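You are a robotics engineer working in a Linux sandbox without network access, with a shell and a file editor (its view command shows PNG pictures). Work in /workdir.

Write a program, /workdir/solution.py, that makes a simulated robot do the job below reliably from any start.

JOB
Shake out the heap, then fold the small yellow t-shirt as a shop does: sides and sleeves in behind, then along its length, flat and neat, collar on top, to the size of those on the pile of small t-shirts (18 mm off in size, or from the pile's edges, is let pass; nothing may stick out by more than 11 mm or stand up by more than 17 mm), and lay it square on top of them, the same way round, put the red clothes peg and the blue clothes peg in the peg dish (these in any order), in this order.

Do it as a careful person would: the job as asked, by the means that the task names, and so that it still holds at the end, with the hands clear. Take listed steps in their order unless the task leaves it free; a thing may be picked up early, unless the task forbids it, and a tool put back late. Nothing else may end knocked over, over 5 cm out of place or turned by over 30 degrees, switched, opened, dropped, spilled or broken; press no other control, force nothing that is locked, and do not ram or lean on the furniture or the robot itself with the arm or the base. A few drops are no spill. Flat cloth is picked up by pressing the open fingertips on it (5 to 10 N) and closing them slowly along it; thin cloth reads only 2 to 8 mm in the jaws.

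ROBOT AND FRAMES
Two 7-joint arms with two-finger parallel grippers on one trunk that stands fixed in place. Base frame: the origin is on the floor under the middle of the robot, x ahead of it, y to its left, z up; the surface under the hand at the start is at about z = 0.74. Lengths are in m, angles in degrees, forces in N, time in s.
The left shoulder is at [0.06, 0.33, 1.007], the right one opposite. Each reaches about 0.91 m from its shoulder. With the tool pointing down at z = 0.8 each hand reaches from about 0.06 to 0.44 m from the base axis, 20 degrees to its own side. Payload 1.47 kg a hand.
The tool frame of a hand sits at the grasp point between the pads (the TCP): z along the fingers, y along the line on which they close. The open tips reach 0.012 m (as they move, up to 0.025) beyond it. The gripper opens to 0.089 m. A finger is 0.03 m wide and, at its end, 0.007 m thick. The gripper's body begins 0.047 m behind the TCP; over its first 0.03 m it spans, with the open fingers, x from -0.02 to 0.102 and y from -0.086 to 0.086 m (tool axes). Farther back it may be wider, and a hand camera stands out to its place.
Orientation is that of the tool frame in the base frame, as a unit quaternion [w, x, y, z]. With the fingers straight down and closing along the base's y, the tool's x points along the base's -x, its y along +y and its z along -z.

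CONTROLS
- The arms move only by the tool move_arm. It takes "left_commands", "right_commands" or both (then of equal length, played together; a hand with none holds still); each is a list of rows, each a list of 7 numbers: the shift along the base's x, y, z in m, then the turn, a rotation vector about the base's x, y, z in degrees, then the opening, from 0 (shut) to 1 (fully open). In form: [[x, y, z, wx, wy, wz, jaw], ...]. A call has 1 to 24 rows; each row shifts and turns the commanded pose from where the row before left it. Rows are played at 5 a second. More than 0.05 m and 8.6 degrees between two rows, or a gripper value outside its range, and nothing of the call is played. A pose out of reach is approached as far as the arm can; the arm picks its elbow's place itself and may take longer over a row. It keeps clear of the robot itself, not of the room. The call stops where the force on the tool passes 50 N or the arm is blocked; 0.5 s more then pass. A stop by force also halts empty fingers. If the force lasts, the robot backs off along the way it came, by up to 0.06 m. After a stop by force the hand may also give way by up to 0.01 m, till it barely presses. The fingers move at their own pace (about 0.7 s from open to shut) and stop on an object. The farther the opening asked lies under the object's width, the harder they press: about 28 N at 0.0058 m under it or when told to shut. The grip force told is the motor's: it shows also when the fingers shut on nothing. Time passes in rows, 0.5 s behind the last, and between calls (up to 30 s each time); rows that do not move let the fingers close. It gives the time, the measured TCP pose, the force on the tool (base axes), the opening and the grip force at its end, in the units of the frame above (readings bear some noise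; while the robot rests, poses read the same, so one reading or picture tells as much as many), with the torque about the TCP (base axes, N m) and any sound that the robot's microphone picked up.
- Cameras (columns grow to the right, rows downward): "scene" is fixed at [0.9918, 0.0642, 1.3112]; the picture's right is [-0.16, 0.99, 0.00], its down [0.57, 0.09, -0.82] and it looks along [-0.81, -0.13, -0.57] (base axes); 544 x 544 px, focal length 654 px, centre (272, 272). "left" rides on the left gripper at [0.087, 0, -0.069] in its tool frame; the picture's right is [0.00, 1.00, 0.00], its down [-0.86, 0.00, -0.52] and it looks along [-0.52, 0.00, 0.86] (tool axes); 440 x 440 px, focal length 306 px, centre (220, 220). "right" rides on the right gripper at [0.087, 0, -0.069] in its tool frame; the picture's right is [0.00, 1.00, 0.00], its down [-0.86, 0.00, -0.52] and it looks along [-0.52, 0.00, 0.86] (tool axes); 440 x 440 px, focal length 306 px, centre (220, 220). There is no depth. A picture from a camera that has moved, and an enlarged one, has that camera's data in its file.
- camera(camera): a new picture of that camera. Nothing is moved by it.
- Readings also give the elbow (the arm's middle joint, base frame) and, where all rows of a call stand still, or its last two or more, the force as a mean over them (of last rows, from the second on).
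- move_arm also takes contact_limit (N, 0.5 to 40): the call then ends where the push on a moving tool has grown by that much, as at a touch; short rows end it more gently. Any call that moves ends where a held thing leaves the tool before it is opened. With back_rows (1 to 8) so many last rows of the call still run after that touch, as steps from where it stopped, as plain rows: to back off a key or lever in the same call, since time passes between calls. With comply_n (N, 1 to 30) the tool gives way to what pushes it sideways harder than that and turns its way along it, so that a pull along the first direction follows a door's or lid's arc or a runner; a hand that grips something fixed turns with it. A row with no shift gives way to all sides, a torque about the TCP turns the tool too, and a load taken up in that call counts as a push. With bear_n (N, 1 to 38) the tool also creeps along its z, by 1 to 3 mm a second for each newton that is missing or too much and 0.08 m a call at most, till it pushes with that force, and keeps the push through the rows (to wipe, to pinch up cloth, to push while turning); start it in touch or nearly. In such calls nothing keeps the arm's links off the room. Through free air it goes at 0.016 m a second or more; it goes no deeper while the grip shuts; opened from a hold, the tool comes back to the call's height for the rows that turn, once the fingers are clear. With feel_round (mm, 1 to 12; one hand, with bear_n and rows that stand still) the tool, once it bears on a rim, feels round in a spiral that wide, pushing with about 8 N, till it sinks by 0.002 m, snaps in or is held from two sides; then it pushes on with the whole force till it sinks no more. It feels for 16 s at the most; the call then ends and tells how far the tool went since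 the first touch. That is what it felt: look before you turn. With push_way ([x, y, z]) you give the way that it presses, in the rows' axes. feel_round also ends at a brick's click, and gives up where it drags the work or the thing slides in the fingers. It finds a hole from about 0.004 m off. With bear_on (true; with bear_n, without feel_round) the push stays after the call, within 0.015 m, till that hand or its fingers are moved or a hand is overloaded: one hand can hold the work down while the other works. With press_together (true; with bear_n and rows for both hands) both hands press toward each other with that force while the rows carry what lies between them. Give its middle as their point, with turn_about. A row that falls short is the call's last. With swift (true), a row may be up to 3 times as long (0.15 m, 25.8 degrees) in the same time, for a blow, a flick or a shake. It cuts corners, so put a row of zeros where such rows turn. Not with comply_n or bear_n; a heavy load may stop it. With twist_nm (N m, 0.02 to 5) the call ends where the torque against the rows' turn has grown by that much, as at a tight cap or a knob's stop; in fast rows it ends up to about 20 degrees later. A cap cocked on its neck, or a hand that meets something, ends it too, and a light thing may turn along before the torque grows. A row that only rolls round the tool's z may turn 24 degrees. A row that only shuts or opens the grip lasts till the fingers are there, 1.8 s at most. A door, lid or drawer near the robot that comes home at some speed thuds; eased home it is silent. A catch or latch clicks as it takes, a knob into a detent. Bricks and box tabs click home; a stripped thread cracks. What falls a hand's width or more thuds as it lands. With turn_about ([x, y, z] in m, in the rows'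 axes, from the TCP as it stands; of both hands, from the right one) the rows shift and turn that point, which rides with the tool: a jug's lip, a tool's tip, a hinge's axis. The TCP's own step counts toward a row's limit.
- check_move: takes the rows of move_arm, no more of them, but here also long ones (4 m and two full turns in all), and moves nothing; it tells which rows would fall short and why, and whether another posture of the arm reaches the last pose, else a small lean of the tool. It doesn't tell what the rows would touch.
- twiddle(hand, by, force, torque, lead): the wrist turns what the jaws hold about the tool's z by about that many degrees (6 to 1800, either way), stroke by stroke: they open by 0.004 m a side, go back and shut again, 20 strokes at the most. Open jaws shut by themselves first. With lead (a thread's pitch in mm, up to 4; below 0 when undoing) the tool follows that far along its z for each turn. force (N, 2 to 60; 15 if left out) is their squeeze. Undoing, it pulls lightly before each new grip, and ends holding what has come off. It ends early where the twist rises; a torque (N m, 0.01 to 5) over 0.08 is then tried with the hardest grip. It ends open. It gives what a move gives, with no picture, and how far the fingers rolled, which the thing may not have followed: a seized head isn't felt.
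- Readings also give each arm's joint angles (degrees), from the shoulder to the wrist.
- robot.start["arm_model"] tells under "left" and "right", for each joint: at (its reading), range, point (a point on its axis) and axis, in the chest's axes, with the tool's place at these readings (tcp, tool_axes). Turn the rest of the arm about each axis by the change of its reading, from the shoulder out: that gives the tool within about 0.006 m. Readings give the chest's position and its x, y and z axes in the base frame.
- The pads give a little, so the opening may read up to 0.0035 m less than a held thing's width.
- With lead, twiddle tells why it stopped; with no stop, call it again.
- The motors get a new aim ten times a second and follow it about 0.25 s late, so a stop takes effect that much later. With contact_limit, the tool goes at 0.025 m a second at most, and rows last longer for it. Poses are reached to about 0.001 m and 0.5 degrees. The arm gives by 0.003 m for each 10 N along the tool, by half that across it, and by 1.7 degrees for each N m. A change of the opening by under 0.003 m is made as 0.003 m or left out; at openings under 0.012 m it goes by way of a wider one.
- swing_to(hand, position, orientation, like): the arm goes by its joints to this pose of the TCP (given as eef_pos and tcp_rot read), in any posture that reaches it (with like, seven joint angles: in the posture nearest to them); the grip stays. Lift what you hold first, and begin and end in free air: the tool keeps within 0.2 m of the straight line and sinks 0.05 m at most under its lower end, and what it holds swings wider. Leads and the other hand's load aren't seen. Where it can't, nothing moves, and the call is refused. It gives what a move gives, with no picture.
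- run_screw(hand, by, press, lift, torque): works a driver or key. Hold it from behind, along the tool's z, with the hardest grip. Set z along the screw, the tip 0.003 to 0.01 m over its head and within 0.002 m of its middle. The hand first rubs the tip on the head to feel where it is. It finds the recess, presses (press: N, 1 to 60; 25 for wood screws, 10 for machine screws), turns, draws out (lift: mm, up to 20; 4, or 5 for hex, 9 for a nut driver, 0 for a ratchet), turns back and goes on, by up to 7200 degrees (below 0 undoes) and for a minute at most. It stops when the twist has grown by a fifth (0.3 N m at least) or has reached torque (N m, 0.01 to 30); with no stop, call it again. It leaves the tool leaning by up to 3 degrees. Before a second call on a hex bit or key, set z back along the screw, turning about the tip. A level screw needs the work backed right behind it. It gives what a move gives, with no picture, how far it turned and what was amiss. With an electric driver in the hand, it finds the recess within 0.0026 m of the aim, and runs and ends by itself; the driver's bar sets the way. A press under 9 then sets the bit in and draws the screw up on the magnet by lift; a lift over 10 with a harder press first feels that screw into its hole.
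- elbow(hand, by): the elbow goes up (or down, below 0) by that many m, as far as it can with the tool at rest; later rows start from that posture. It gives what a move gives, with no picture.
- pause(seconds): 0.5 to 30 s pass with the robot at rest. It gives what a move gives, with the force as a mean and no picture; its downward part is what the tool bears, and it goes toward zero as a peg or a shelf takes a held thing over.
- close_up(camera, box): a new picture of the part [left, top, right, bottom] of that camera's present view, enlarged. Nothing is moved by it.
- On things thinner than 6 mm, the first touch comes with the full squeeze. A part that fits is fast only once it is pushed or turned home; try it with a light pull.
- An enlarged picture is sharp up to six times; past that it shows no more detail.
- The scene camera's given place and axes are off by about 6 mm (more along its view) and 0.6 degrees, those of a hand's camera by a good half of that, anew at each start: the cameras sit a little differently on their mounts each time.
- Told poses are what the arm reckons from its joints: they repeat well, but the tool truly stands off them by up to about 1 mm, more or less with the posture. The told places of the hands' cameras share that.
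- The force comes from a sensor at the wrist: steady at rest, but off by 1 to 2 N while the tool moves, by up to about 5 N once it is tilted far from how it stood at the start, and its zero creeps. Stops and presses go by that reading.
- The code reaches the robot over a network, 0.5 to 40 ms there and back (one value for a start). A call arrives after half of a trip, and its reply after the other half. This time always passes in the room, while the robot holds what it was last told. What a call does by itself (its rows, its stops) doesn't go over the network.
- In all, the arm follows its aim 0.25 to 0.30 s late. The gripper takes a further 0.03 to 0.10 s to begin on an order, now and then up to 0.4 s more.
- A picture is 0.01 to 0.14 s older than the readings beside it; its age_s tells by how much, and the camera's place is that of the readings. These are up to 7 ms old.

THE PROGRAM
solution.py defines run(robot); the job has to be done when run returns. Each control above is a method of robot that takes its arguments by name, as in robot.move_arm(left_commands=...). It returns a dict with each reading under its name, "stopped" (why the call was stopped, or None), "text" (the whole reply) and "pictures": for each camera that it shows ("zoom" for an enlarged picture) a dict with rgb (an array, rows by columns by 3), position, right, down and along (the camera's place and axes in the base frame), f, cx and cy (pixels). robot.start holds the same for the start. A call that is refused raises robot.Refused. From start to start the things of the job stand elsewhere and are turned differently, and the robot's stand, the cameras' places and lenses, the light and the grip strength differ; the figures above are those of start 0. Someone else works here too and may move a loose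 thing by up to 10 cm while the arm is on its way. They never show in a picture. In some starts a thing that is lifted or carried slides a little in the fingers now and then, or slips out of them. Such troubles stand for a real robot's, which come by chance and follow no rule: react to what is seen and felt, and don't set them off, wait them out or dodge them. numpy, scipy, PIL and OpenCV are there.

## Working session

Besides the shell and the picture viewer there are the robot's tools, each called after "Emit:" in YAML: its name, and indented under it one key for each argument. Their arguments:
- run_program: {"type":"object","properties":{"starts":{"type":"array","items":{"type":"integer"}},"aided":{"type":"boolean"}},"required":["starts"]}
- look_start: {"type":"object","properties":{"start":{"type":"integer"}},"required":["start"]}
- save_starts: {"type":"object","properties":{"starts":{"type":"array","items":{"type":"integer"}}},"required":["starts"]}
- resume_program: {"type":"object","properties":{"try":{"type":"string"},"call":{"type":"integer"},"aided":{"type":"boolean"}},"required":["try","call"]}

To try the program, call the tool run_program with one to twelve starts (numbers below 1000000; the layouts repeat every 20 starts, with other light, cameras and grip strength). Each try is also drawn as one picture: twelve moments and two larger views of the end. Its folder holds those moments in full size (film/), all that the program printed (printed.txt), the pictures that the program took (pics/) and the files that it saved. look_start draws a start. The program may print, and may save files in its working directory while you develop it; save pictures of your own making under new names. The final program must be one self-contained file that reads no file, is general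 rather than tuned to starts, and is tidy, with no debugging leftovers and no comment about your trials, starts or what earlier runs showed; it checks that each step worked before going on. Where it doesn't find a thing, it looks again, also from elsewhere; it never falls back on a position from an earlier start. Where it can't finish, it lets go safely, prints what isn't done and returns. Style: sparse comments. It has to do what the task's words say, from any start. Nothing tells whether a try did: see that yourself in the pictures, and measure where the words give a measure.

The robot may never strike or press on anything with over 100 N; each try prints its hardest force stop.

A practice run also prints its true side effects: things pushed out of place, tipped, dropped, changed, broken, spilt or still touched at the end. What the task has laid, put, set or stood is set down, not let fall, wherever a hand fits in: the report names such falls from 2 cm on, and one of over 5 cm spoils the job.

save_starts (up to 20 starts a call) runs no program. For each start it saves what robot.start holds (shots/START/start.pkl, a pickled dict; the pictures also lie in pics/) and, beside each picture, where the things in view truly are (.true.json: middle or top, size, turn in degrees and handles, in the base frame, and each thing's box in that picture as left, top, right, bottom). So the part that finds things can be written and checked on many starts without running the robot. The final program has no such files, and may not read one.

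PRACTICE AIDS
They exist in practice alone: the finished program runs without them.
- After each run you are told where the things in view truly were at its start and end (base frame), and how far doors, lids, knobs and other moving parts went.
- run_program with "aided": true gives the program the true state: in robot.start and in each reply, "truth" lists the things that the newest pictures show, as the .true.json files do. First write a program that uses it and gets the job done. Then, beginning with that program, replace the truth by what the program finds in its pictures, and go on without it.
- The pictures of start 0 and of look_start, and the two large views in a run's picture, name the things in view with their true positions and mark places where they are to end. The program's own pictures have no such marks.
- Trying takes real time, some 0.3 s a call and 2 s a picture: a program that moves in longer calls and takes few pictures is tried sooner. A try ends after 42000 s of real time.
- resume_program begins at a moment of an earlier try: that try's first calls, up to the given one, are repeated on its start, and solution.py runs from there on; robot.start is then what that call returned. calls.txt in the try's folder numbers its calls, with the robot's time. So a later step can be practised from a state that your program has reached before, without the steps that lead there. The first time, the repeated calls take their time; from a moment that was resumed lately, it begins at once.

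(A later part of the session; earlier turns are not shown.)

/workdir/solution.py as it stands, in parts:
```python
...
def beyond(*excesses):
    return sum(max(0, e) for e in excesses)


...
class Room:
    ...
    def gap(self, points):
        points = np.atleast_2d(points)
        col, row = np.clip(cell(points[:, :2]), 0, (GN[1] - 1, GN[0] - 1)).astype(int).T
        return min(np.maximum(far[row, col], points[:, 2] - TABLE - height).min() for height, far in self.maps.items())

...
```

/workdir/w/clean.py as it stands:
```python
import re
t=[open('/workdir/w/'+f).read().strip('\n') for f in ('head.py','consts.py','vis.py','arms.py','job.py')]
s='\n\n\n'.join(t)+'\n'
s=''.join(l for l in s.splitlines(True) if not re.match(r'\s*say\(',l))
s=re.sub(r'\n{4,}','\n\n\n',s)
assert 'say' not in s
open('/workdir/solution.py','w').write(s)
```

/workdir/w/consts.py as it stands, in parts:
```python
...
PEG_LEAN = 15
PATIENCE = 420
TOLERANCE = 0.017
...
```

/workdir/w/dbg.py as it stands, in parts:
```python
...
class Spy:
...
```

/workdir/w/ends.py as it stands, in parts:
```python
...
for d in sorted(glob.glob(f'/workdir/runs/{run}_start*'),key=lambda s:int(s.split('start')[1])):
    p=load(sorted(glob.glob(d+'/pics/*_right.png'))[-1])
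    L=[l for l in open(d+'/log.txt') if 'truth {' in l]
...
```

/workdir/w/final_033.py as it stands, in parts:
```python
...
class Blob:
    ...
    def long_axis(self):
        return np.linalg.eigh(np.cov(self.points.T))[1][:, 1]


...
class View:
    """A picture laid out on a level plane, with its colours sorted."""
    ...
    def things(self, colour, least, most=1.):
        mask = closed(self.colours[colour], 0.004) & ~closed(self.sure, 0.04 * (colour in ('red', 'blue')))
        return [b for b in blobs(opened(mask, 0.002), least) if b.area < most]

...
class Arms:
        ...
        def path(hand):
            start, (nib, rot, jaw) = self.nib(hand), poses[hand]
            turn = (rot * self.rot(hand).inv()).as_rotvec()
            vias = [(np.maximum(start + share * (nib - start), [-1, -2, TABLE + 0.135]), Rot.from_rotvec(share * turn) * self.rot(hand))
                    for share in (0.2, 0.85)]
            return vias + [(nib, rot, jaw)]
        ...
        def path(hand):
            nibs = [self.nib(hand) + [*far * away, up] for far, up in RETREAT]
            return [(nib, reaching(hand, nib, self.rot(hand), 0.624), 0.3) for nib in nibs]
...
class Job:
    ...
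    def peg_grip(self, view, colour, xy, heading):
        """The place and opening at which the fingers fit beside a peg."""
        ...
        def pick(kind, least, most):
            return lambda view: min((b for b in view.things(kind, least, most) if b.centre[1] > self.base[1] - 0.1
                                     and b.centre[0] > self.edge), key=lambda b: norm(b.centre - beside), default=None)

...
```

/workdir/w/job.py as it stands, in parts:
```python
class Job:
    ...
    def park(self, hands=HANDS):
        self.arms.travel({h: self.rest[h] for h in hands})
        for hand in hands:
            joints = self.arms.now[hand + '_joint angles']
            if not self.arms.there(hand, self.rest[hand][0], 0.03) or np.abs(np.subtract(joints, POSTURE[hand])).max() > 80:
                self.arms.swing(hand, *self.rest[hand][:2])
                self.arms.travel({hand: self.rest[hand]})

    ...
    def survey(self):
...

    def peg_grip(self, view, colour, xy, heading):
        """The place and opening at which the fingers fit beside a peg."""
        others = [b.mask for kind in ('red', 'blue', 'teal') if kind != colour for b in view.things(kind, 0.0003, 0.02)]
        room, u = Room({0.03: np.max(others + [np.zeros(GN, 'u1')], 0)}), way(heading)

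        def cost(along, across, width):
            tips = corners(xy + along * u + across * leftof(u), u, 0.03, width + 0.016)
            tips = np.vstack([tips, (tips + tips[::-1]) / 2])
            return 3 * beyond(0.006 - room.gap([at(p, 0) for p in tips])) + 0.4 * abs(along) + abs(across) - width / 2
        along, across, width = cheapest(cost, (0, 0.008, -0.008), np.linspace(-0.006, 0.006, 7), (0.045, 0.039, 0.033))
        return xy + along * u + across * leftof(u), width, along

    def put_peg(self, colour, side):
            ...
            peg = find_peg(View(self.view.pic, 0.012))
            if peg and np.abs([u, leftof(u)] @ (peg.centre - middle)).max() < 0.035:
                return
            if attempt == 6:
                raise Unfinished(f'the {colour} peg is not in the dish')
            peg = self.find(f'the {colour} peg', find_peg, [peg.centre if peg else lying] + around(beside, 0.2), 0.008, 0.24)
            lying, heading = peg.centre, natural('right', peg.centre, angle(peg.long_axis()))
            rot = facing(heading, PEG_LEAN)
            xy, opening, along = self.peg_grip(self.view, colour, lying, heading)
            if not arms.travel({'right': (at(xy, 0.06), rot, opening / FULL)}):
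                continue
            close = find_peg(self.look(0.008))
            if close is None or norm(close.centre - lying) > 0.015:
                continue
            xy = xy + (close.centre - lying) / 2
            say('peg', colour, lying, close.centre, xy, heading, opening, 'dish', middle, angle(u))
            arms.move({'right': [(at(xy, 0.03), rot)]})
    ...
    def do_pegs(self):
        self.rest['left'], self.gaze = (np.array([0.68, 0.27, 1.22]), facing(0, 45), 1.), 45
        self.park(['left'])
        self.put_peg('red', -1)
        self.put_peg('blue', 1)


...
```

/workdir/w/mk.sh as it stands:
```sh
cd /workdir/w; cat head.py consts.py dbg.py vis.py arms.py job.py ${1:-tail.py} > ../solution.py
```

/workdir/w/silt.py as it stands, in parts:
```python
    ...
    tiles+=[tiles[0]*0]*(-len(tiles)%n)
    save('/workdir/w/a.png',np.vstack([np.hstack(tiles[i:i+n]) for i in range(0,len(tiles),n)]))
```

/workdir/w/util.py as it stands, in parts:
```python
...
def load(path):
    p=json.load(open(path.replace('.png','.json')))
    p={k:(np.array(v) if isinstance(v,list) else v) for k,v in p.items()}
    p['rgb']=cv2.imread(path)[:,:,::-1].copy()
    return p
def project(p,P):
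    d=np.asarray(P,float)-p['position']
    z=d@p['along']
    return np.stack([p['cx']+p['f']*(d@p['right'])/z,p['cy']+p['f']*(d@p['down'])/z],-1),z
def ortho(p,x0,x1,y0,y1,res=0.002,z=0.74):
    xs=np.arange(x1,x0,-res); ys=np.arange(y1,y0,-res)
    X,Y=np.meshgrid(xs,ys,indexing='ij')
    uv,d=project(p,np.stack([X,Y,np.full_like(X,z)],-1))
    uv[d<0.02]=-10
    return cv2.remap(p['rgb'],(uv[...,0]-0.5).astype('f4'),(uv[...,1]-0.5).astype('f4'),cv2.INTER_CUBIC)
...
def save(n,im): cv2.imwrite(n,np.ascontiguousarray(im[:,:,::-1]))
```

Emit:
run_program:
  starts: [1000,1003,1005,1006,1007,1008,1010,1012,1013,1015,1018,1019]

```text
start 1000: the program ran to its end; ended at 372 s after 216 calls; force stops 0; side effects: none; picture: runs/033_start1000/film.png
truly, at the start (base frame, m): small yellow t-shirt middle [0.487, -0.196, 0.776], its own corners (two of the hem, then the upper outer ends) [[0.404, -0.187, 0.742], [0.495, -0.17, 0.742], [0.505, -0.298, 0.741], [0.43, -0.123, 0.741]], the middle of its top edge [0.583, -0.26, 0.742], 17% lying open; red clothes peg middle [0.326, 0.133, 0.745], turned -81.0 degrees; peg dish top [0.506, 0.143, 0.744], turned -83.0 degrees; blue clothes peg middle [0.399, 0.149, 0.745], turned -88.0 degrees; peg dish middle [0.506, 0.143, 0.754], turned -83.0 degrees; small linen hamper middle [0.757, 0.176, 0.785], turned -62.0 degrees
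truly, at the end (base frame, m): small yellow t-shirt middle [0.528, -0.526, 0.795], its own corners (two of the hem, then the upper outer ends) [[0.626, -0.448, 0.803], [0.623, -0.564, 0.802], [0.537, -0.591, 0.795], [0.557, -0.446, 0.789]], the middle of its top edge [0.632, -0.549, 0.806], 25% lying open; red clothes peg middle [0.511, 0.128, 0.749], turned -172.0 degrees; peg dish top [0.507, 0.144, 0.744], turned -84.0 degrees; blue clothes peg middle [0.506, 0.156, 0.749], turned -173.0 degrees
Done.

start 1003: the program ran to its end; ended at 478 s after 263 calls; force stops 0; side effects: none; picture: runs/033_start1003/film.png
truly, at the start (base frame, m): small yellow t-shirt middle [0.593, -0.314, 0.776], its own corners (two of the hem, then the upper outer ends) [[0.676, -0.323, 0.742], [0.584, -0.34, 0.742], [0.575, -0.213, 0.741], [0.65, -0.388, 0.741]], the middle of its top edge [0.497, -0.251, 0.742], 17% lying open; red clothes peg middle [0.408, 0.014, 0.745], turned -105.0 degrees; peg dish top [0.625, 0.014, 0.744], turned -65.0 degrees; blue clothes peg middle [0.489, 0.016, 0.745], turned -105.0 degrees; peg dish middle [0.625, 0.014, 0.754], turned -65.0 degrees; small linen hamper middle [0.836, 0.108, 0.785], turned -98.0 degrees
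truly, at the end (base frame, m): small yellow t-shirt middle [0.601, -0.652, 0.794], its own corners (two of the hem, then the upper outer ends) [[0.695, -0.612, 0.804], [0.686, -0.727, 0.805], [0.607, -0.715, 0.79], [0.561, -0.64, 0.795]], the middle of its top edge [0.696, -0.632, 0.81], 25% lying open; red clothes peg middle [0.63, -0.002, 0.749], turned -153.0 degrees; peg dish top [0.623, 0.014, 0.744], turned -65.0 degrees; blue clothes peg middle [0.619, 0.024, 0.749], turned -155.0 degrees
Done.

start 1005: the program ran to its end; ended at 428 s after 242 calls; force stops 0; side effects: none; picture: runs/033_start1005/film.png
truly, at the start (base frame, m): small yellow t-shirt middle [0.643, -0.314, 0.776], its own corners (two of the hem, then the upper outer ends) [[0.726, -0.323, 0.742], [0.634, -0.34, 0.742], [0.625, -0.213, 0.741], [0.7, -0.388, 0.741]], the middle of its top edge [0.547, -0.251, 0.742], 17% lying open; red clothes peg middle [0.467, 0.004, 0.745], turned -74.0 degrees; peg dish top [0.692, 0.014, 0.744], turned 162.0 degrees; blue clothes peg middle [0.521, 0.035, 0.745], turned -94.0 degrees; peg dish middle [0.692, 0.014, 0.754], turned 162.0 degrees
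truly, at the end (base frame, m): small yellow t-shirt middle [0.601, -0.634, 0.794], its own corners (two of the hem, then the upper outer ends) [[0.714, -0.627, 0.792], [0.701, -0.672, 0.79], [0.618, -0.714, 0.793], [0.648, -0.591, 0.8]], the middle of its top edge [0.706, -0.626, 0.814], 25% lying open; red clothes peg middle [0.705, 0.009, 0.749], turned -108.0 degrees; peg dish top [0.692, 0.015, 0.744], turned 162.0 degrees; blue clothes peg middle [0.679, 0.017, 0.749], turned -110.0 degrees
truly, parts that move: catalogue drawer o slides from 0 (shut) to 264 (open) mm: 0 at the start, 0 to 0 on the way, 0 at the end
Done.

start 1006: the program ran to its end; ended at 483 s after 265 calls; force stops 0; side effects: none; picture: runs/033_start1006/film.png
truly, at the start (base frame, m): small yellow t-shirt middle [0.643, -0.314, 0.776], its own corners (two of the hem, then the upper outer ends) [[0.726, -0.323, 0.742], [0.634, -0.34, 0.742], [0.625, -0.213, 0.741], [0.7, -0.388, 0.741]], the middle of its top edge [0.547, -0.251, 0.742], 17% lying open; red clothes peg middle [0.481, 0.015, 0.745], turned -107.0 degrees; peg dish top [0.636, 0.06, 0.744], turned -107.0 degrees; blue clothes peg middle [0.537, 0.058, 0.745], turned -78.0 degrees; peg dish middle [0.636, 0.06, 0.754], turned -107.0 degrees
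truly, at the end (base frame, m): small yellow t-shirt middle [0.636, -0.224, 0.755], its own corners (two of the hem, then the upper outer ends) [[0.841, -0.424, 0.748], [0.727, -0.341, 0.764], [0.479, -0.094, 0.746], [0.742, -0.237, 0.743]], the middle of its top edge [0.627, -0.106, 0.743], 36% lying open; red clothes peg middle [0.635, 0.045, 0.749], turned 166.0 degrees; peg dish top [0.639, 0.059, 0.744], turned -106.0 degrees; blue clothes peg middle [0.641, 0.071, 0.749], turned 164.0 degrees; catalogue drawer l middle [0.646, 0.637, 1.011], slid to 0.0 (shut 0.0, open 0.264)
truly, parts that move: catalogue drawer l slides from 0 (shut) to 264 (open) mm: 0 at the start, 0 to 0 on the way, 0 at the end; catalogue drawer k slides from 0 (shut) to 264 (open) mm: 0 at the start, 0 to 0 on the way, 0 at the end; catalogue drawer p slides from 0 (shut) to 264 (open) mm: 0 at the start, 0 to 0 on the way, 0 at the end; catalogue drawer o slides from 0 (shut) to 264 (open) mm: 0 at the start, 0 to 0 on the way, 0 at the end
Not done: the t-shirt would not lie flat

start 1007: the program ran to its end; ended at 411 s after 235 calls; force stops 0; side effects: none; picture: runs/033_start1007/film.png
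truly, at the start (base frame, m): small yellow t-shirt middle [0.487, -0.296, 0.776], its own corners (two of the hem, then the upper outer ends) [[0.404, -0.287, 0.742], [0.495, -0.27, 0.742], [0.505, -0.398, 0.741], [0.43, -0.223, 0.741]], the middle of its top edge [0.583, -0.36, 0.742], 17% lying open; red clothes peg middle [0.327, 0.02, 0.745], turned -88.0 degrees; peg dish top [0.526, 0.069, 0.744], turned -171.0 degrees; blue clothes peg middle [0.382, 0.03, 0.745], turned -77.0 degrees; peg dish middle [0.526, 0.069, 0.754], turned -171.0 degrees
truly, at the end (base frame, m): small yellow t-shirt middle [0.496, -0.65, 0.794], its own corners (two of the hem, then the upper outer ends) [[0.601, -0.634, 0.791], [0.579, -0.714, 0.796], [0.518, -0.666, 0.786], [0.547, -0.619, 0.793]], the middle of its top edge [0.606, -0.688, 0.784], 27% lying open; red clothes peg middle [0.538, 0.069, 0.749], turned -80.0 degrees; peg dish top [0.523, 0.068, 0.744], turned -172.0 degrees; blue clothes peg middle [0.509, 0.065, 0.749], turned -83.0 degrees
truly, parts that move: catalogue drawer l slides from 0 (shut) to 264 (open) mm: 0 at the start, 0 to 0 on the way, 0 at the end; catalogue drawer p slides from 0 (shut) to 264 (open) mm: 0 at the start, 0 to 0 on the way, 0 at the end
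Done.

start 1008: the program ran to its end; ended at 327 s after 190 calls; force stops 0; side effects: none; picture: runs/033_start1008/film.png
truly, at the start (base frame, m): small yellow t-shirt middle [0.493, -0.264, 0.776], its own corners (two of the hem, then the upper outer ends) [[0.576, -0.273, 0.742], [0.484, -0.29, 0.742], [0.475, -0.163, 0.741], [0.55, -0.338, 0.741]], the middle of its top edge [0.397, -0.201, 0.742], 17% lying open; red clothes peg middle [0.339, 0.095, 0.745], turned -96.0 degrees; peg dish top [0.492, 0.05, 0.744], turned -77.0 degrees; blue clothes peg middle [0.384, 0.099, 0.745], turned -92.0 degrees; peg dish middle [0.492, 0.05, 0.754], turned -77.0 degrees; small linen hamper middle [0.729, 0.145, 0.785], turned -100.0 degrees
truly, at the end (base frame, m): small yellow t-shirt middle [0.484, -0.588, 0.794], its own corners (two of the hem, then the upper outer ends) [[0.582, -0.546, 0.797], [0.593, -0.62, 0.799], [0.495, -0.661, 0.79], [0.484, -0.555, 0.79]], the middle of its top edge [0.596, -0.556, 0.794], 27% lying open; red clothes peg middle [0.496, 0.031, 0.749], turned -167.0 degrees; peg dish top [0.493, 0.049, 0.744], turned -77.0 degrees; blue clothes peg middle [0.491, 0.058, 0.749], turned -166.0 degrees
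Done.

start 1010: the program ran to its end; ended at 331 s after 186 calls; force stops 0; side effects: none; picture: runs/033_start1010/film.png
truly, at the start (base frame, m): small yellow t-shirt middle [0.543, -0.214, 0.776], its own corners (two of the hem, then the upper outer ends) [[0.626, -0.223, 0.742], [0.534, -0.24, 0.742], [0.525, -0.113, 0.741], [0.6, -0.288, 0.741]], the middle of its top edge [0.447, -0.151, 0.742], 17% lying open; red clothes peg middle [0.36, 0.113, 0.745], turned -95.0 degrees; peg dish top [0.534, 0.117, 0.744], turned -103.0 degrees; blue clothes peg middle [0.426, 0.128, 0.745], turned -95.0 degrees; peg dish middle [0.534, 0.117, 0.754], turned -103.0 degrees
truly, at the end (base frame, m): small yellow t-shirt middle [0.498, -0.556, 0.796], its own corners (two of the hem, then the upper outer ends) [[0.586, -0.486, 0.815], [0.579, -0.573, 0.805], [0.567, -0.612, 0.793], [0.486, -0.498, 0.793]], the middle of its top edge [0.569, -0.546, 0.82], 27% lying open; red clothes peg middle [0.532, 0.095, 0.749], turned 167.0 degrees; peg dish top [0.534, 0.115, 0.744], turned -103.0 degrees; blue clothes peg middle [0.539, 0.123, 0.749], turned 169.0 degrees
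Done.

start 1012: the program ran to its end; ended at 345 s after 202 calls; force stops 0; side effects: none; picture: runs/033_start1012/film.png
truly, at the start (base frame, m): small yellow t-shirt middle [0.637, -0.246, 0.776], its own corners (two of the hem, then the upper outer ends) [[0.554, -0.237, 0.742], [0.645, -0.22, 0.742], [0.655, -0.348, 0.741], [0.58, -0.173, 0.741]], the middle of its top edge [0.733, -0.31, 0.742], 17% lying open; red clothes peg middle [0.48, 0.102, 0.745], turned -91.0 degrees; peg dish top [0.632, 0.053, 0.744], turned -71.0 degrees; blue clothes peg middle [0.53, 0.105, 0.745], turned -90.0 degrees; peg dish middle [0.632, 0.053, 0.754], turned -71.0 degrees
truly, at the end (base frame, m): small yellow t-shirt middle [0.659, -0.598, 0.798], its own corners (two of the hem, then the upper outer ends) [[0.752, -0.536, 0.797], [0.756, -0.607, 0.794], [0.671, -0.651, 0.796], [0.696, -0.505, 0.785]], the middle of its top edge [0.771, -0.578, 0.787], 25% lying open; red clothes peg middle [0.635, 0.036, 0.749], turned -161.0 degrees; peg dish top [0.634, 0.053, 0.744], turned -71.0 degrees; blue clothes peg middle [0.626, 0.062, 0.749], turned -162.0 degrees
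Done.

start 1013: the program ran to its end; ended at 328 s after 183 calls; force stops 0; side effects: none; picture: runs/033_start1013/film.png
truly, at the start (base frame, m): small yellow t-shirt middle [0.444, -0.311, 0.775], its own corners (two of the hem, then the upper outer ends) [[0.527, -0.323, 0.742], [0.436, -0.34, 0.742], [0.425, -0.213, 0.741], [0.5, -0.388, 0.741]], the middle of its top edge [0.347, -0.251, 0.742], 17% lying open; red clothes peg middle [0.258, 0.057, 0.745], turned -111.0 degrees; peg dish top [0.445, 0.044, 0.744], turned -105.0 degrees; blue clothes peg middle [0.352, 0.038, 0.745], turned -92.0 degrees; peg dish middle [0.445, 0.044, 0.754], turned -105.0 degrees; small folded green t-shirt middle [0.406, -0.664, 0.771], turned -85.0 degrees; small folded blue t-shirt middle [0.408, -0.669, 0.75], turned -88.0 degrees; small linen hamper middle [0.696, 0.065, 0.785], turned -77.0 degrees
truly, at the end (base frame, m): small yellow t-shirt middle [0.403, -0.652, 0.796], its own corners (two of the hem, then the upper outer ends) [[0.492, -0.638, 0.8], [0.505, -0.728, 0.792], [0.401, -0.691, 0.794], [0.444, -0.55, 0.786]], the middle of its top edge [0.511, -0.675, 0.801], 26% lying open; red clothes peg middle [0.436, 0.033, 0.749], turned 164.0 degrees; peg dish top [0.446, 0.045, 0.744], turned -105.0 degrees; blue clothes peg middle [0.445, 0.06, 0.749], turned 163.0 degrees
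Done.

start 1015: the program ran to its end; ended at 407 s after 224 calls; force stops 0; side effects: none; picture: runs/033_start1015/film.png
truly, at the start (base frame, m): small yellow t-shirt middle [0.593, -0.314, 0.776], its own corners (two of the hem, then the upper outer ends) [[0.676, -0.323, 0.742], [0.584, -0.34, 0.742], [0.575, -0.213, 0.741], [0.65, -0.388, 0.741]], the middle of its top edge [0.497, -0.251, 0.742], 17% lying open; red clothes peg middle [0.427, 0.028, 0.745], turned -80.0 degrees; peg dish top [0.575, 0.093, 0.744], turned -153.0 degrees; blue clothes peg middle [0.481, 0.015, 0.745], turned -92.0 degrees; peg dish middle [0.575, 0.093, 0.754], turned -153.0 degrees
truly, at the end (base frame, m): small yellow t-shirt middle [0.625, -0.695, 0.796], its own corners (two of the hem, then the upper outer ends) [[0.732, -0.635, 0.799], [0.737, -0.736, 0.8], [0.59, -0.739, 0.793], [0.653, -0.607, 0.791]], the middle of its top edge [0.732, -0.685, 0.797], 24% lying open; red clothes peg middle [0.589, 0.099, 0.749], turned -59.0 degrees; peg dish top [0.575, 0.093, 0.744], turned -153.0 degrees; blue clothes peg middle [0.565, 0.085, 0.749], turned -61.0 degrees
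Not done: the t-shirt does not lie neatly folded on the pile

start 1018: the program ran to its end; ended at 592 s after 357 calls; force stops 0; side effects: pb red lead was pushed out of place; picture: runs/033_start1018/film.png
truly, at the start (base frame, m): small yellow t-shirt middle [0.537, -0.296, 0.776], its own corners (two of the hem, then the upper outer ends) [[0.454, -0.287, 0.742], [0.545, -0.27, 0.742], [0.555, -0.398, 0.741], [0.48, -0.223, 0.741]], the middle of its top edge [0.633, -0.36, 0.742], 17% lying open; red clothes peg middle [0.382, 0.005, 0.745], turned -69.0 degrees; peg dish top [0.537, 0.042, 0.744], turned -91.0 degrees; blue clothes peg middle [0.442, 0.036, 0.745], turned -85.0 degrees; peg dish middle [0.537, 0.042, 0.754], turned -91.0 degrees; small linen hamper middle [0.796, 0.059, 0.785], turned -116.0 degrees
truly, at the end (base frame, m): small yellow t-shirt middle [0.562, -0.694, 0.799], its own corners (two of the hem, then the upper outer ends) [[0.662, -0.691, 0.794], [0.658, -0.728, 0.798], [0.558, -0.761, 0.791], [0.624, -0.67, 0.8]], the middle of its top edge [0.661, -0.724, 0.803], 25% lying open; red clothes peg middle [0.539, 0.029, 0.749], turned 179.0 degrees; peg dish top [0.538, 0.042, 0.744], turned -92.0 degrees; blue clothes peg middle [0.442, 0.036, 0.745], turned -85.0 degrees
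Not done: the blue peg is not in the dish

start 1019: the program ran to its end; ended at 332 s after 192 calls; force stops 1, the hardest at 50 N; side effects: none; picture: runs/033_start1019/film.png
truly, at the start (base frame, m): small yellow t-shirt middle [0.487, -0.246, 0.776], its own corners (two of the hem, then the upper outer ends) [[0.404, -0.237, 0.742], [0.495, -0.22, 0.742], [0.505, -0.348, 0.741], [0.43, -0.173, 0.741]], the middle of its top edge [0.583, -0.31, 0.742], 17% lying open; red clothes peg middle [0.308, 0.094, 0.745], turned -56.0 degrees; peg dish top [0.501, 0.051, 0.744], turned -75.0 degrees; blue clothes peg middle [0.39, 0.061, 0.745], turned -95.0 degrees; peg dish middle [0.501, 0.051, 0.754], turned -75.0 degrees
truly, at the end (base frame, m): small yellow t-shirt middle [0.454, -0.623, 0.795], its own corners (two of the hem, then the upper outer ends) [[0.559, -0.609, 0.792], [0.565, -0.644, 0.795], [0.452, -0.683, 0.797], [0.502, -0.572, 0.796]], the middle of its top edge [0.562, -0.626, 0.8], 25% lying open; red clothes peg middle [0.505, 0.037, 0.749], turned -165.0 degrees; peg dish top [0.501, 0.052, 0.744], turned -75.0 degrees; blue clothes peg middle [0.496, 0.064, 0.749], turned -165.0 degrees
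Done.
```

```bash
cd /workdir; for d in runs/033_start*; do echo $d $(cat $d/printed.txt) $(tail -1 $d/calls.txt | cut -c1-60); done
```

```text
runs/033_start1000 Done. 216 372.1 s move_arm
runs/033_start1003 Done. 263 478.0 s move_arm
runs/033_start1005 Done. 242 428.4 s move_arm
runs/033_start1006 Not done: the t-shirt would not lie flat 265 483.1 s move_arm
runs/033_start1007 Done. 235 411.1 s move_arm
runs/033_start1008 Done. 190 327.0 s move_arm
runs/033_start1010 Done. 186 330.9 s move_arm
runs/033_start1012 Done. 202 344.6 s move_arm
runs/033_start1013 Done. 183 328.2 s move_arm
runs/033_start1015 Not done: the t-shirt does not lie neatly folded on the pile 224 406.6 s move_arm
runs/033_start1018 Not done: the blue peg is not in the dish 357 591.8 s move_arm
runs/033_start1019 Done. 192 332.4 s move_arm
```

```bash
cd /workdir; ls runs/033_start1018 runs/033_start1018/film; ls runs/033_start1018/pics/*.png | wc -l; tail -95 runs/033_start1018/calls.txt | tr '\n' ';' | cut -c1-3000; ls runs/033_start1018/pics/*.png | tail -45 | xargs -n1 basename | tr '\n' ' '
```

```text
runs/033_start1018:
calls.txt
film
film.png
pics
printed.txt
solution.py

runs/033_start1018/film:
00_0s.png
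01_27s.png
02_63s.png
03_88s.png
04_111s.png
05_139s.png
06_198s.png
07_249s.png
08_310s.png
09_386s.png
10_532s.png
11_592s.png
61
263 474.4 s camera;264 477.4 s move_arm;265 479.0 s move_arm;266 481.3 s move_arm;267 483.9 s move_arm;268 485.6 s move_arm;269 485.6 s camera;270 487.1 s move_arm;271 488.0 s move_arm;272 490.3 s move_arm;273 492.8 s move_arm;274 494.1 s move_arm;275 494.1 s camera;276 496.6 s move_arm;277 499.5 s move_arm;278 499.5 s camera;279 501.9 s move_arm;280 501.9 s camera;281 504.2 s move_arm;282 504.2 s camera;283 505.0 s move_arm;284 507.0 s move_arm;285 508.3 s move_arm;286 509.2 s move_arm;287 513.3 s move_arm;288 515.5 s move_arm;289 517.3 s move_arm;290 519.1 s move_arm;291 519.1 s camera;292 520.5 s move_arm;293 520.5 s camera;294 522.6 s move_arm;295 522.6 s camera;296 524.6 s move_arm;297 524.7 s camera;298 525.5 s move_arm;299 526.9 s move_arm;300 527.6 s move_arm;301 529.4 s move_arm;302 531.9 s move_arm;303 532.0 s camera;304 534.1 s move_arm;305 534.1 s camera;306 536.2 s move_arm;307 536.2 s camera;308 537.2 s move_arm;309 538.6 s move_arm;310 539.3 s move_arm;311 540.6 s move_arm;312 543.2 s move_arm;313 543.2 s camera;314 544.8 s move_arm;315 544.8 s camera;316 547.0 s move_arm;317 547.0 s camera;318 548.0 s move_arm;319 549.3 s move_arm;320 550.0 s move_arm;321 551.9 s move_arm;322 553.7 s move_arm;323 556.3 s swing_to;324 556.3 s camera;325 557.8 s move_arm;326 557.8 s camera;327 559.8 s move_arm;328 559.8 s camera;329 560.6 s move_arm;330 562.0 s move_arm;331 562.7 s move_arm;332 564.1 s move_arm;333 565.5 s move_arm;334 565.5 s camera;335 567.0 s move_arm;336 567.0 s camera;337 569.0 s move_arm;338 569.0 s camera;339 569.9 s move_arm;340 571.2 s move_arm;341 572.1 s move_arm;342 573.4 s move_arm;343 575.2 s move_arm;344 575.2 s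 camera;345 576.6 s move_arm;346 576.6 s camera;347 578.6 s move_arm;348 578.7 s camera;349 579.5 s move_arm;350 580.9 s move_arm;351 581.7 s move_arm;352 583.0 s move_arm;353 584.9 s move_arm;354 584.9 s camera;355 587.5 s move_arm;356 589.0 s move_arm;357 591.8 s move_arm;
156_right.png 168_right.png 189_right.png 208_right.png 221_right.png 229_right.png 236_right.png 244_right.png 249_right.png 251_right.png 254_right.png 262_right.png 269_right.png 274_right.png 280_right.png 282_right.png 289_left.png 297_right.png 298_right.png 306_right.png 313_right.png 319_right.png 322_right.png 324_right.png 327_right.png 336_right.png 338_right.png 340_right.png 342_right.png 349_right.png 351_right.png 353_right.png 359_right.png 361_right.png 363_right.png 370_right.png 372_right.png 374_right.png 381_right.png 383_right.png 385_right.png 391_right.png 393_right.png 395_right.png 401_right.png 
```

View /workdir/runs/033_start1018/film.png

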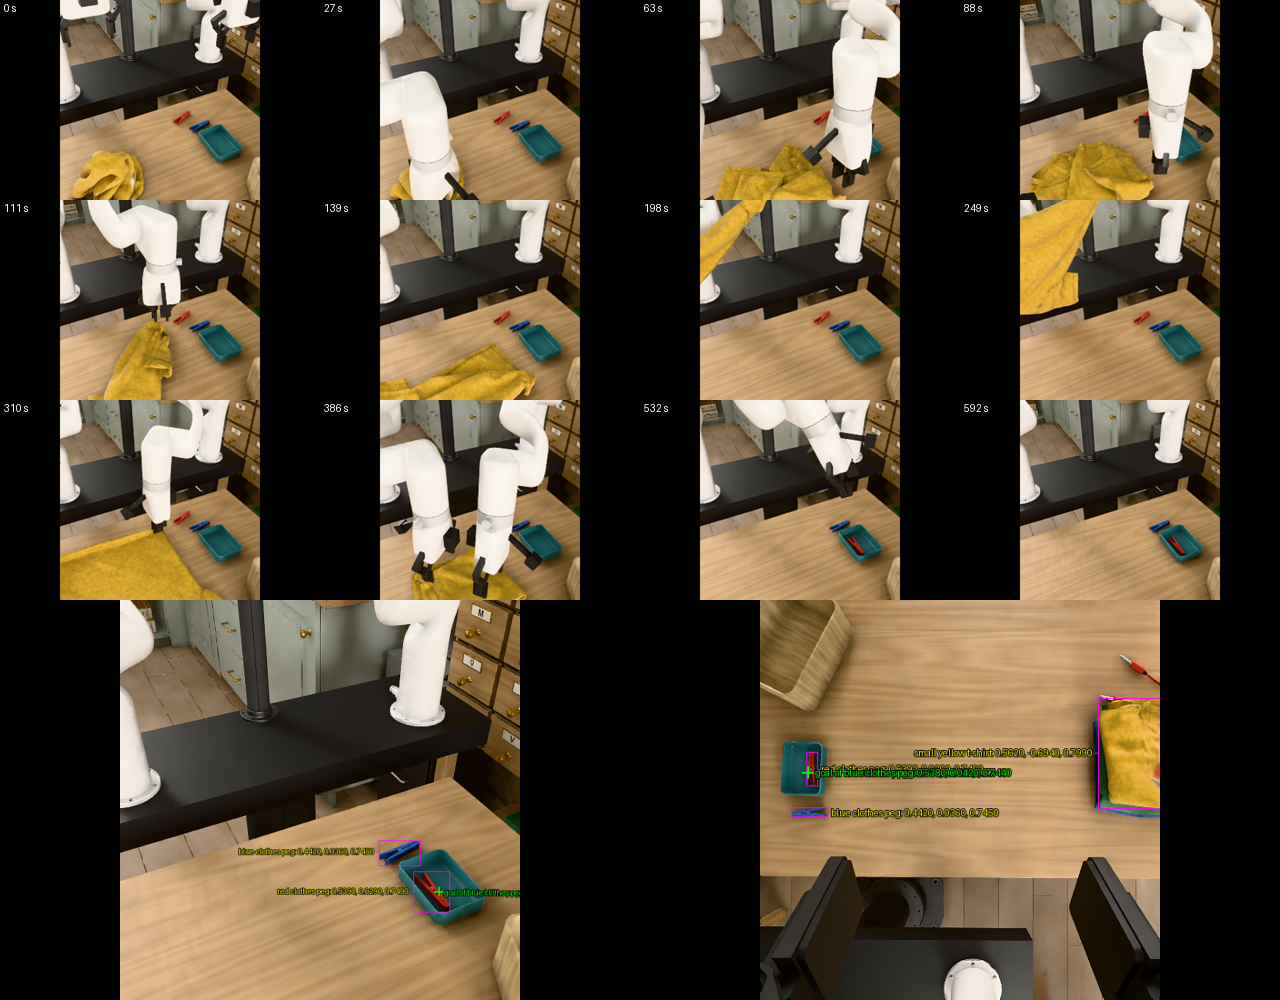

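```bash
cd /workdir; cat > w/e33.py <<'E'
import sys; sys.path.insert(0,'/workdir/w')
from util import *
import runpy
g=runpy.run_path('/workdir/w/final_033.py'); View=g['View']
tiles=[]
for d in sorted(glob.glob('/workdir/runs/033_start*')):
    fs=sorted(glob.glob(d+'/pics/*_right.png')); pick=None
    for f in fs[::-1]:
        p=load(f); c=p['position']
        if c[1]<-0.4 and p['along'][2]<-0.9 and c[2]<1.25: pick=p; break
    c=pick['position']; box=(c[0]-0.16,c[0]+0.2,c[1]-0.18,c[1]+0.18)
    im=ortho(pick,*box,0.36/330,0.79)[:330,:330].copy(); cv2.putText(im,d[-4:],(3,14),0,0.5,(0,0,255),1); tiles.append(im)
d='/workdir/runs/033_start1018/pics/'
for n in ('340','342','353'): tiles.append(cv2.resize(load(d+n+'_right.png')['rgb'],(330,330)))
save('/workdir/w/a.png',np.vstack([np.hstack(tiles[i:i+5]) for i in range(0,15,5)]))
v=View(load(d+'340_right.png'),0.008)
peg=[b for b in v.things('blue',0.0004,0.003)][0]; h=g['natural']('right',peg.centre,g['angle'](peg.long_axis()))
print(peg.centre,h,g['Job'].peg_grip(None,v,'blue',peg.centre,h)); print([ (b.area,b.points[:,0].min()) for b in v.things('teal',0.0003,0.02)])
for n in ('342','353','363','374','385','395'):
    p=load(d+n+'_right.png'); print(n,np.round(p['position'],3),np.round(p['along'],2))
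E
rm -f w/a.png; timeout 100 python3 w/e33.py
```

```text
[0.44367421 0.03802715] 95.85435967809528 (array([0.44367421, 0.03802715]), 0.045, 0)
[(0.011576, np.float64(0.47999999999999987))]
342 [0.438 0.097 0.912] [ 0.02 -0.27 -0.96]
353 [0.439 0.097 0.912] [ 0.03 -0.27 -0.96]
363 [0.438 0.097 0.912] [ 0.02 -0.28 -0.96]
374 [0.438 0.097 0.912] [ 0.03 -0.28 -0.96]
385 [0.439 0.096 0.912] [ 0.02 -0.28 -0.96]
395 [0.438 0.096 0.913] [ 0.03 -0.27 -0.96]
```

View /workdir/w/a.png

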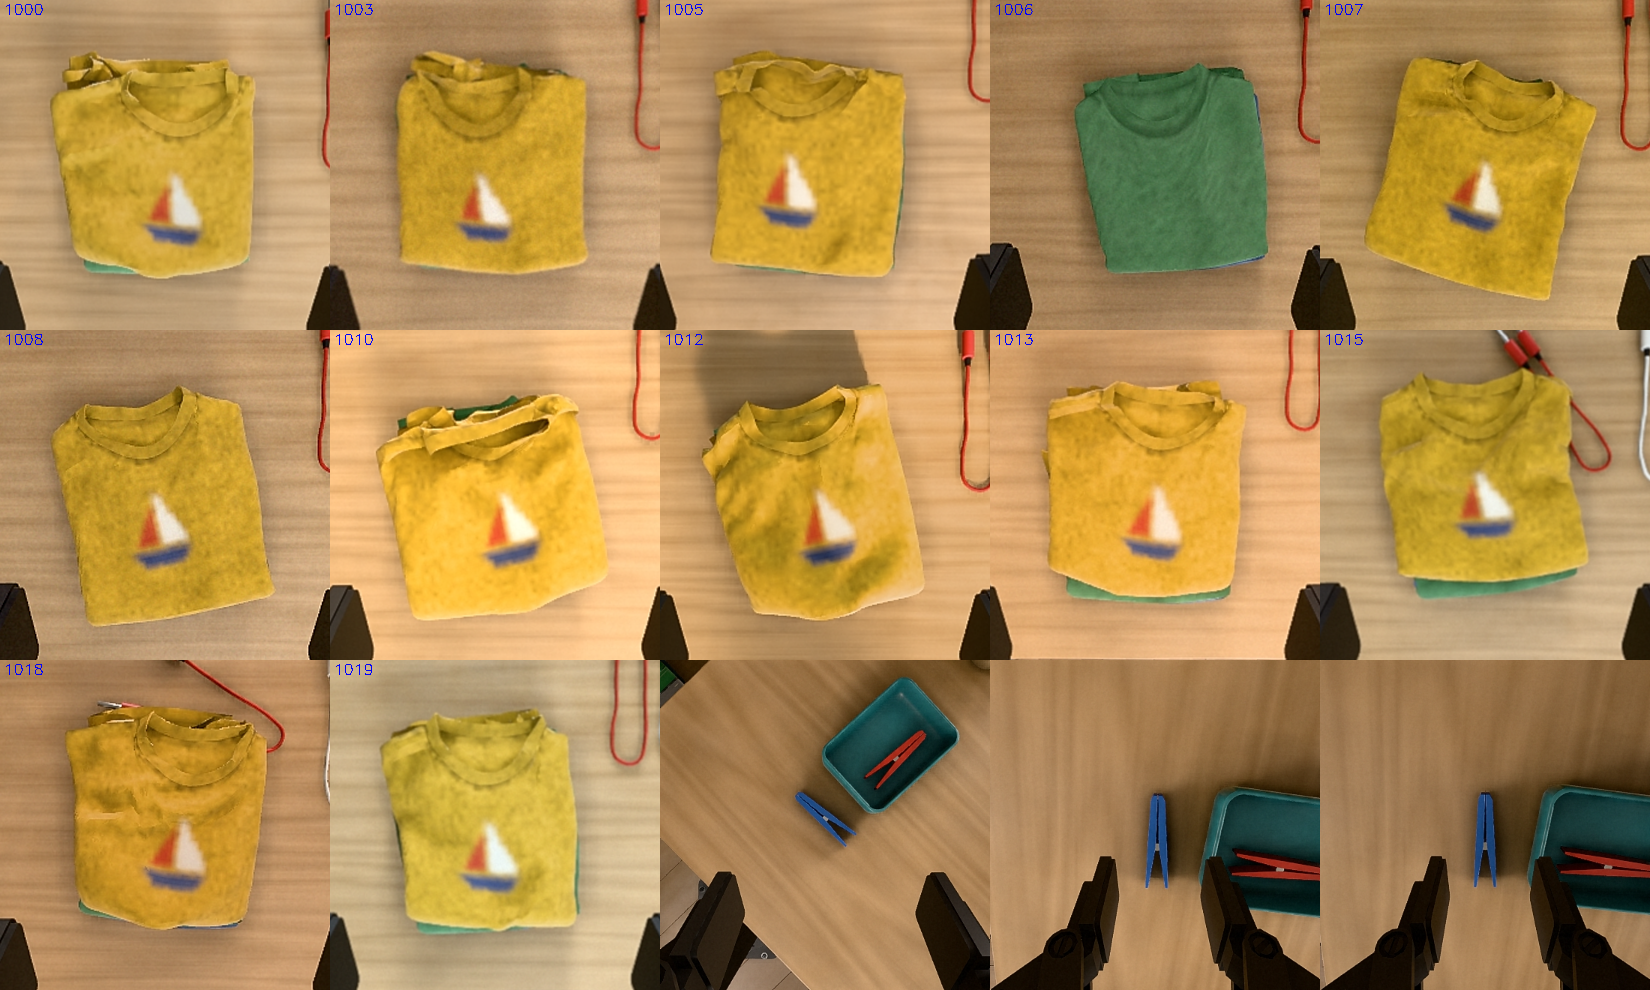

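```bash
cd /workdir/w; python3 - <<'E'
def rep(f,a,b):
    s=open(f).read(); assert s.count(a)==1,(f,a,s.count(a)); open(f,'w').write(s.replace(a,b))
rep('job.py','def peg_grip(self, view, colour, xy, heading):','def peg_grip(self, view, colour, xy, heading, margin):')
rep('job.py','return 3 * beyond(0.006 - room.gap(','return 3 * beyond(margin - room.gap(')
rep('job.py','self.peg_grip(self.view, colour, lying, heading)','self.peg_grip(self.view, colour, lying, heading, 0.006 + 0.004 * attempt)')
rep('consts.py','PATIENCE = 420','PATIENCE = 900')
E
cd /workdir; python3 w/clean.py; cp solution.py w/final_034.py; cat > w/pg.py <<'E'

def run(robot):
    job = Job(Spy(robot))
    try:
        job.survey(); job.do_pegs(); job.park(); print('pegs done')
    except Unfinished as e: print(e)
    raise RuntimeError('experiment only')
E
sh w/mk.sh pg.py
```

```text
(no output)
```

Emit:
run_program:
  starts: [1018]
  aided: true

```text
start 1018: the program crashed; ended at 78 s after 57 calls; force stops 0; side effects: none; picture: runs/034_start1018/film.png
truly, at the start (base frame, m): small yellow t-shirt middle [0.537, -0.296, 0.776], its own corners (two of the hem, then the upper outer ends) [[0.454, -0.287, 0.742], [0.545, -0.27, 0.742], [0.555, -0.398, 0.741], [0.48, -0.223, 0.741]], the middle of its top edge [0.633, -0.36, 0.742], 17% lying open; red clothes peg middle [0.382, 0.005, 0.745], turned -69.0 degrees; peg dish top [0.537, 0.042, 0.744], turned -91.0 degrees; blue clothes peg middle [0.442, 0.036, 0.745], turned -85.0 degrees; peg dish middle [0.537, 0.042, 0.754], turned -91.0 degrees; small linen hamper middle [0.796, 0.059, 0.785], turned -116.0 degrees
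truly, at the end (base frame, m): small yellow t-shirt middle [0.537, -0.296, 0.776], its own corners (two of the hem, then the upper outer ends) [[0.454, -0.287, 0.742], [0.545, -0.27, 0.742], [0.555, -0.398, 0.741], [0.48, -0.223, 0.741]], the middle of its top edge [0.633, -0.36, 0.742], 17% lying open; red clothes peg middle [0.539, 0.024, 0.749], turned -177.0 degrees; peg dish top [0.538, 0.041, 0.744], turned -92.0 degrees; blue clothes peg middle [0.539, 0.052, 0.749], turned 176.0 degrees
pegs done
Traceback (most recent call last):
  File "solution.py", line 1387, in run
    raise RuntimeError('experiment only')
RuntimeError: experiment only
```

```bash
cd /workdir; cp w/final_034.py solution.py; d=$(ls -d runs/*_start1018 | tail -1); grep "^peg\|put_peg r:\|     >" $d/log.txt | cut -c1-170 | tail -40; grep -i "stop\|force" runs/033_start1019/calls.txt | head -3; python3 - <<'E'
import sys; sys.path.insert(0,'/workdir/w')
from util import *
T=[]
fs=sorted(glob.glob('/workdir/runs/033_start1018/pics/*_right.png'))
fs=[f for f in fs if load(f)['position'][1]<-0.38]
for f in fs[:12]:
    im=ortho(load(f),0.35,0.95,-0.95,-0.35,0.002,0.745)[:300,:300].copy(); cv2.putText(im,os.path.basename(f)[:3],(3,14),0,0.5,(0,0,255),1); T.append(im)
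T+=[T[0]*0]*(-len(T)%6)
save('/workdir/w/b.png',np.vstack([np.hstack(T[i:i+6]) for i in range(0,len(T),6)]))
E
```

```text
peg red [0.384 0.003] [0.384 0.008] [0.384 0.006] 111.4326 0.045 dish [0.538 0.04 ] -1.8795
#22 [28.2s/85] do_pegs.put_peg r:[0.387 0.    0.794] F[0.2 0.5 0.3] w0.0448 J[ 36  14   6 134  26  30 -93]
#23 [30.1s/90] do_pegs.put_peg r:[ 0.386 -0.     0.767] F[-0.3  0.3  0.3] w0.0448 J[ 36  18   7 133  28  27 -94]
     > stopped in row 3 (right hand): the force on the tool changed by as much as was asked; the commanded pose now lies on the row's line, as far along as the tool got
#24 [31.9s/96] do_pegs.put_peg r:[ 0.386 -0.     0.768] F[-0.6  0.2  0.4] w0.016 J[ 36  18   7 133  28  27 -94]
#25 [32.9s/100] do_pegs.put_peg r:[ 0.386 -0.001  0.806] F[-0.5  0.5 -0.2] w0.016 J[ 36  12   6 134  25  32 -91]
#26 [36.2s/113] do_pegs.put_peg r:[0.531 0.029 0.806] F[-0.6  0.6 -0.4] w0.016 J[ 71  34 -33 110  13  31  35]
#27 [38.5s/121] do_pegs.put_peg r:[0.532 0.029 0.772] F[-0.2 -0.1  0.4] w0.016 J[ 68  37 -30 110  15  27  34]
     > stopped in row 4 (right hand): the force on the tool changed by as much as was asked; the commanded pose now lies on the row's line, as far along as the tool got
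#28 [40.3s/127] do_pegs.put_peg r:[0.532 0.028 0.822] F[-0.5  0.7 -0.3] w0.0244 J[ 70  32 -33 110  12  32  35]
peg blue [0.444 0.037] [0.445 0.04 ] [0.444 0.038] 94.8616 0.045 dish [0.539 0.039] -2.3321
#37 [48.5s/150] do_pegs.put_peg r:[0.445 0.033 0.793] F[-0.8  0.7 -0.4] w0.0448 J[ 68  25 -28 121  43  35 -88]
#38 [49.9s/153] do_pegs.put_peg r:[0.445 0.033 0.784] F[-0.1  0.8  0.7] w0.0448 J[ 67  26 -27 121  44  34 -89]
     > stopped in row 3 (right hand): the force on the tool changed by as much as was asked; the commanded pose now lies on the row's line, as far along as the tool got
#39 [50.6s/156] do_pegs.put_peg r:[0.444 0.031 0.805] F[-0.5  0.5  0.1] w0.0448 J[ 68  23 -28 121  41  36 -86]
#40 [51.9s/159] do_pegs.put_peg r:[0.445 0.032 0.834] F[-0.7  0.8  0.1] w0.0356 J[ 69  19 -30 121  36  39 -82]
peg blue [0.444 0.037] [0.445 0.039] [0.44  0.037] 95.9272 0.045 dish [0.539 0.04 ] -2.0542
#47 [60.3s/180] do_pegs.put_peg r:[0.441 0.031 0.793] F[-0.3  0.5  0.1] w0.0448 J[ 77  27 -38 121  49  38 -92]
#48 [62.2s/185] do_pegs.put_peg r:[0.441 0.032 0.767] F[-0.8  0.4  1.1] w0.0448 J[ 74  31 -35 120  52  36 -95]
     > stopped in row 3 (right hand): the force on the tool changed by as much as was asked; the commanded pose now lies on the row's line, as far along as the tool got
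#49 [64.0s/191] do_pegs.put_peg r:[0.441 0.032 0.768] F[-0.5  0.4  0.3] w0.0156 J[ 75  30 -35 120  52  37 -95]
#50 [65.0s/195] do_pegs.put_peg r:[0.441 0.032 0.805] F[-0.2  0.8  0. ] w0.0156 J[ 77  25 -38 121  46  39 -90]
#51 [67.9s/204] do_pegs.put_peg r:[0.533 0.051 0.807] F[ 0.2  0.4 -0.2] w0.0156 J[ 92  52 -60 103  48  44  15]
#52 [70.1s/213] do_pegs.put_peg r:[0.534 0.052 0.772] F[-0.1  0.6  0.2] w0.0156 J[ 90  56 -56 102  52  41  14]
     > stopped in row 4 (right hand): the force on the tool changed by as much as was asked; the commanded pose now lies on the row's line, as far along as the tool got
#53 [72.0s/219] do_pegs.put_peg r:[0.534 0.052 0.821] F[-0.5  0.5 -0.6] w0.0236 J[ 92  51 -61 102  47  45  16]
```

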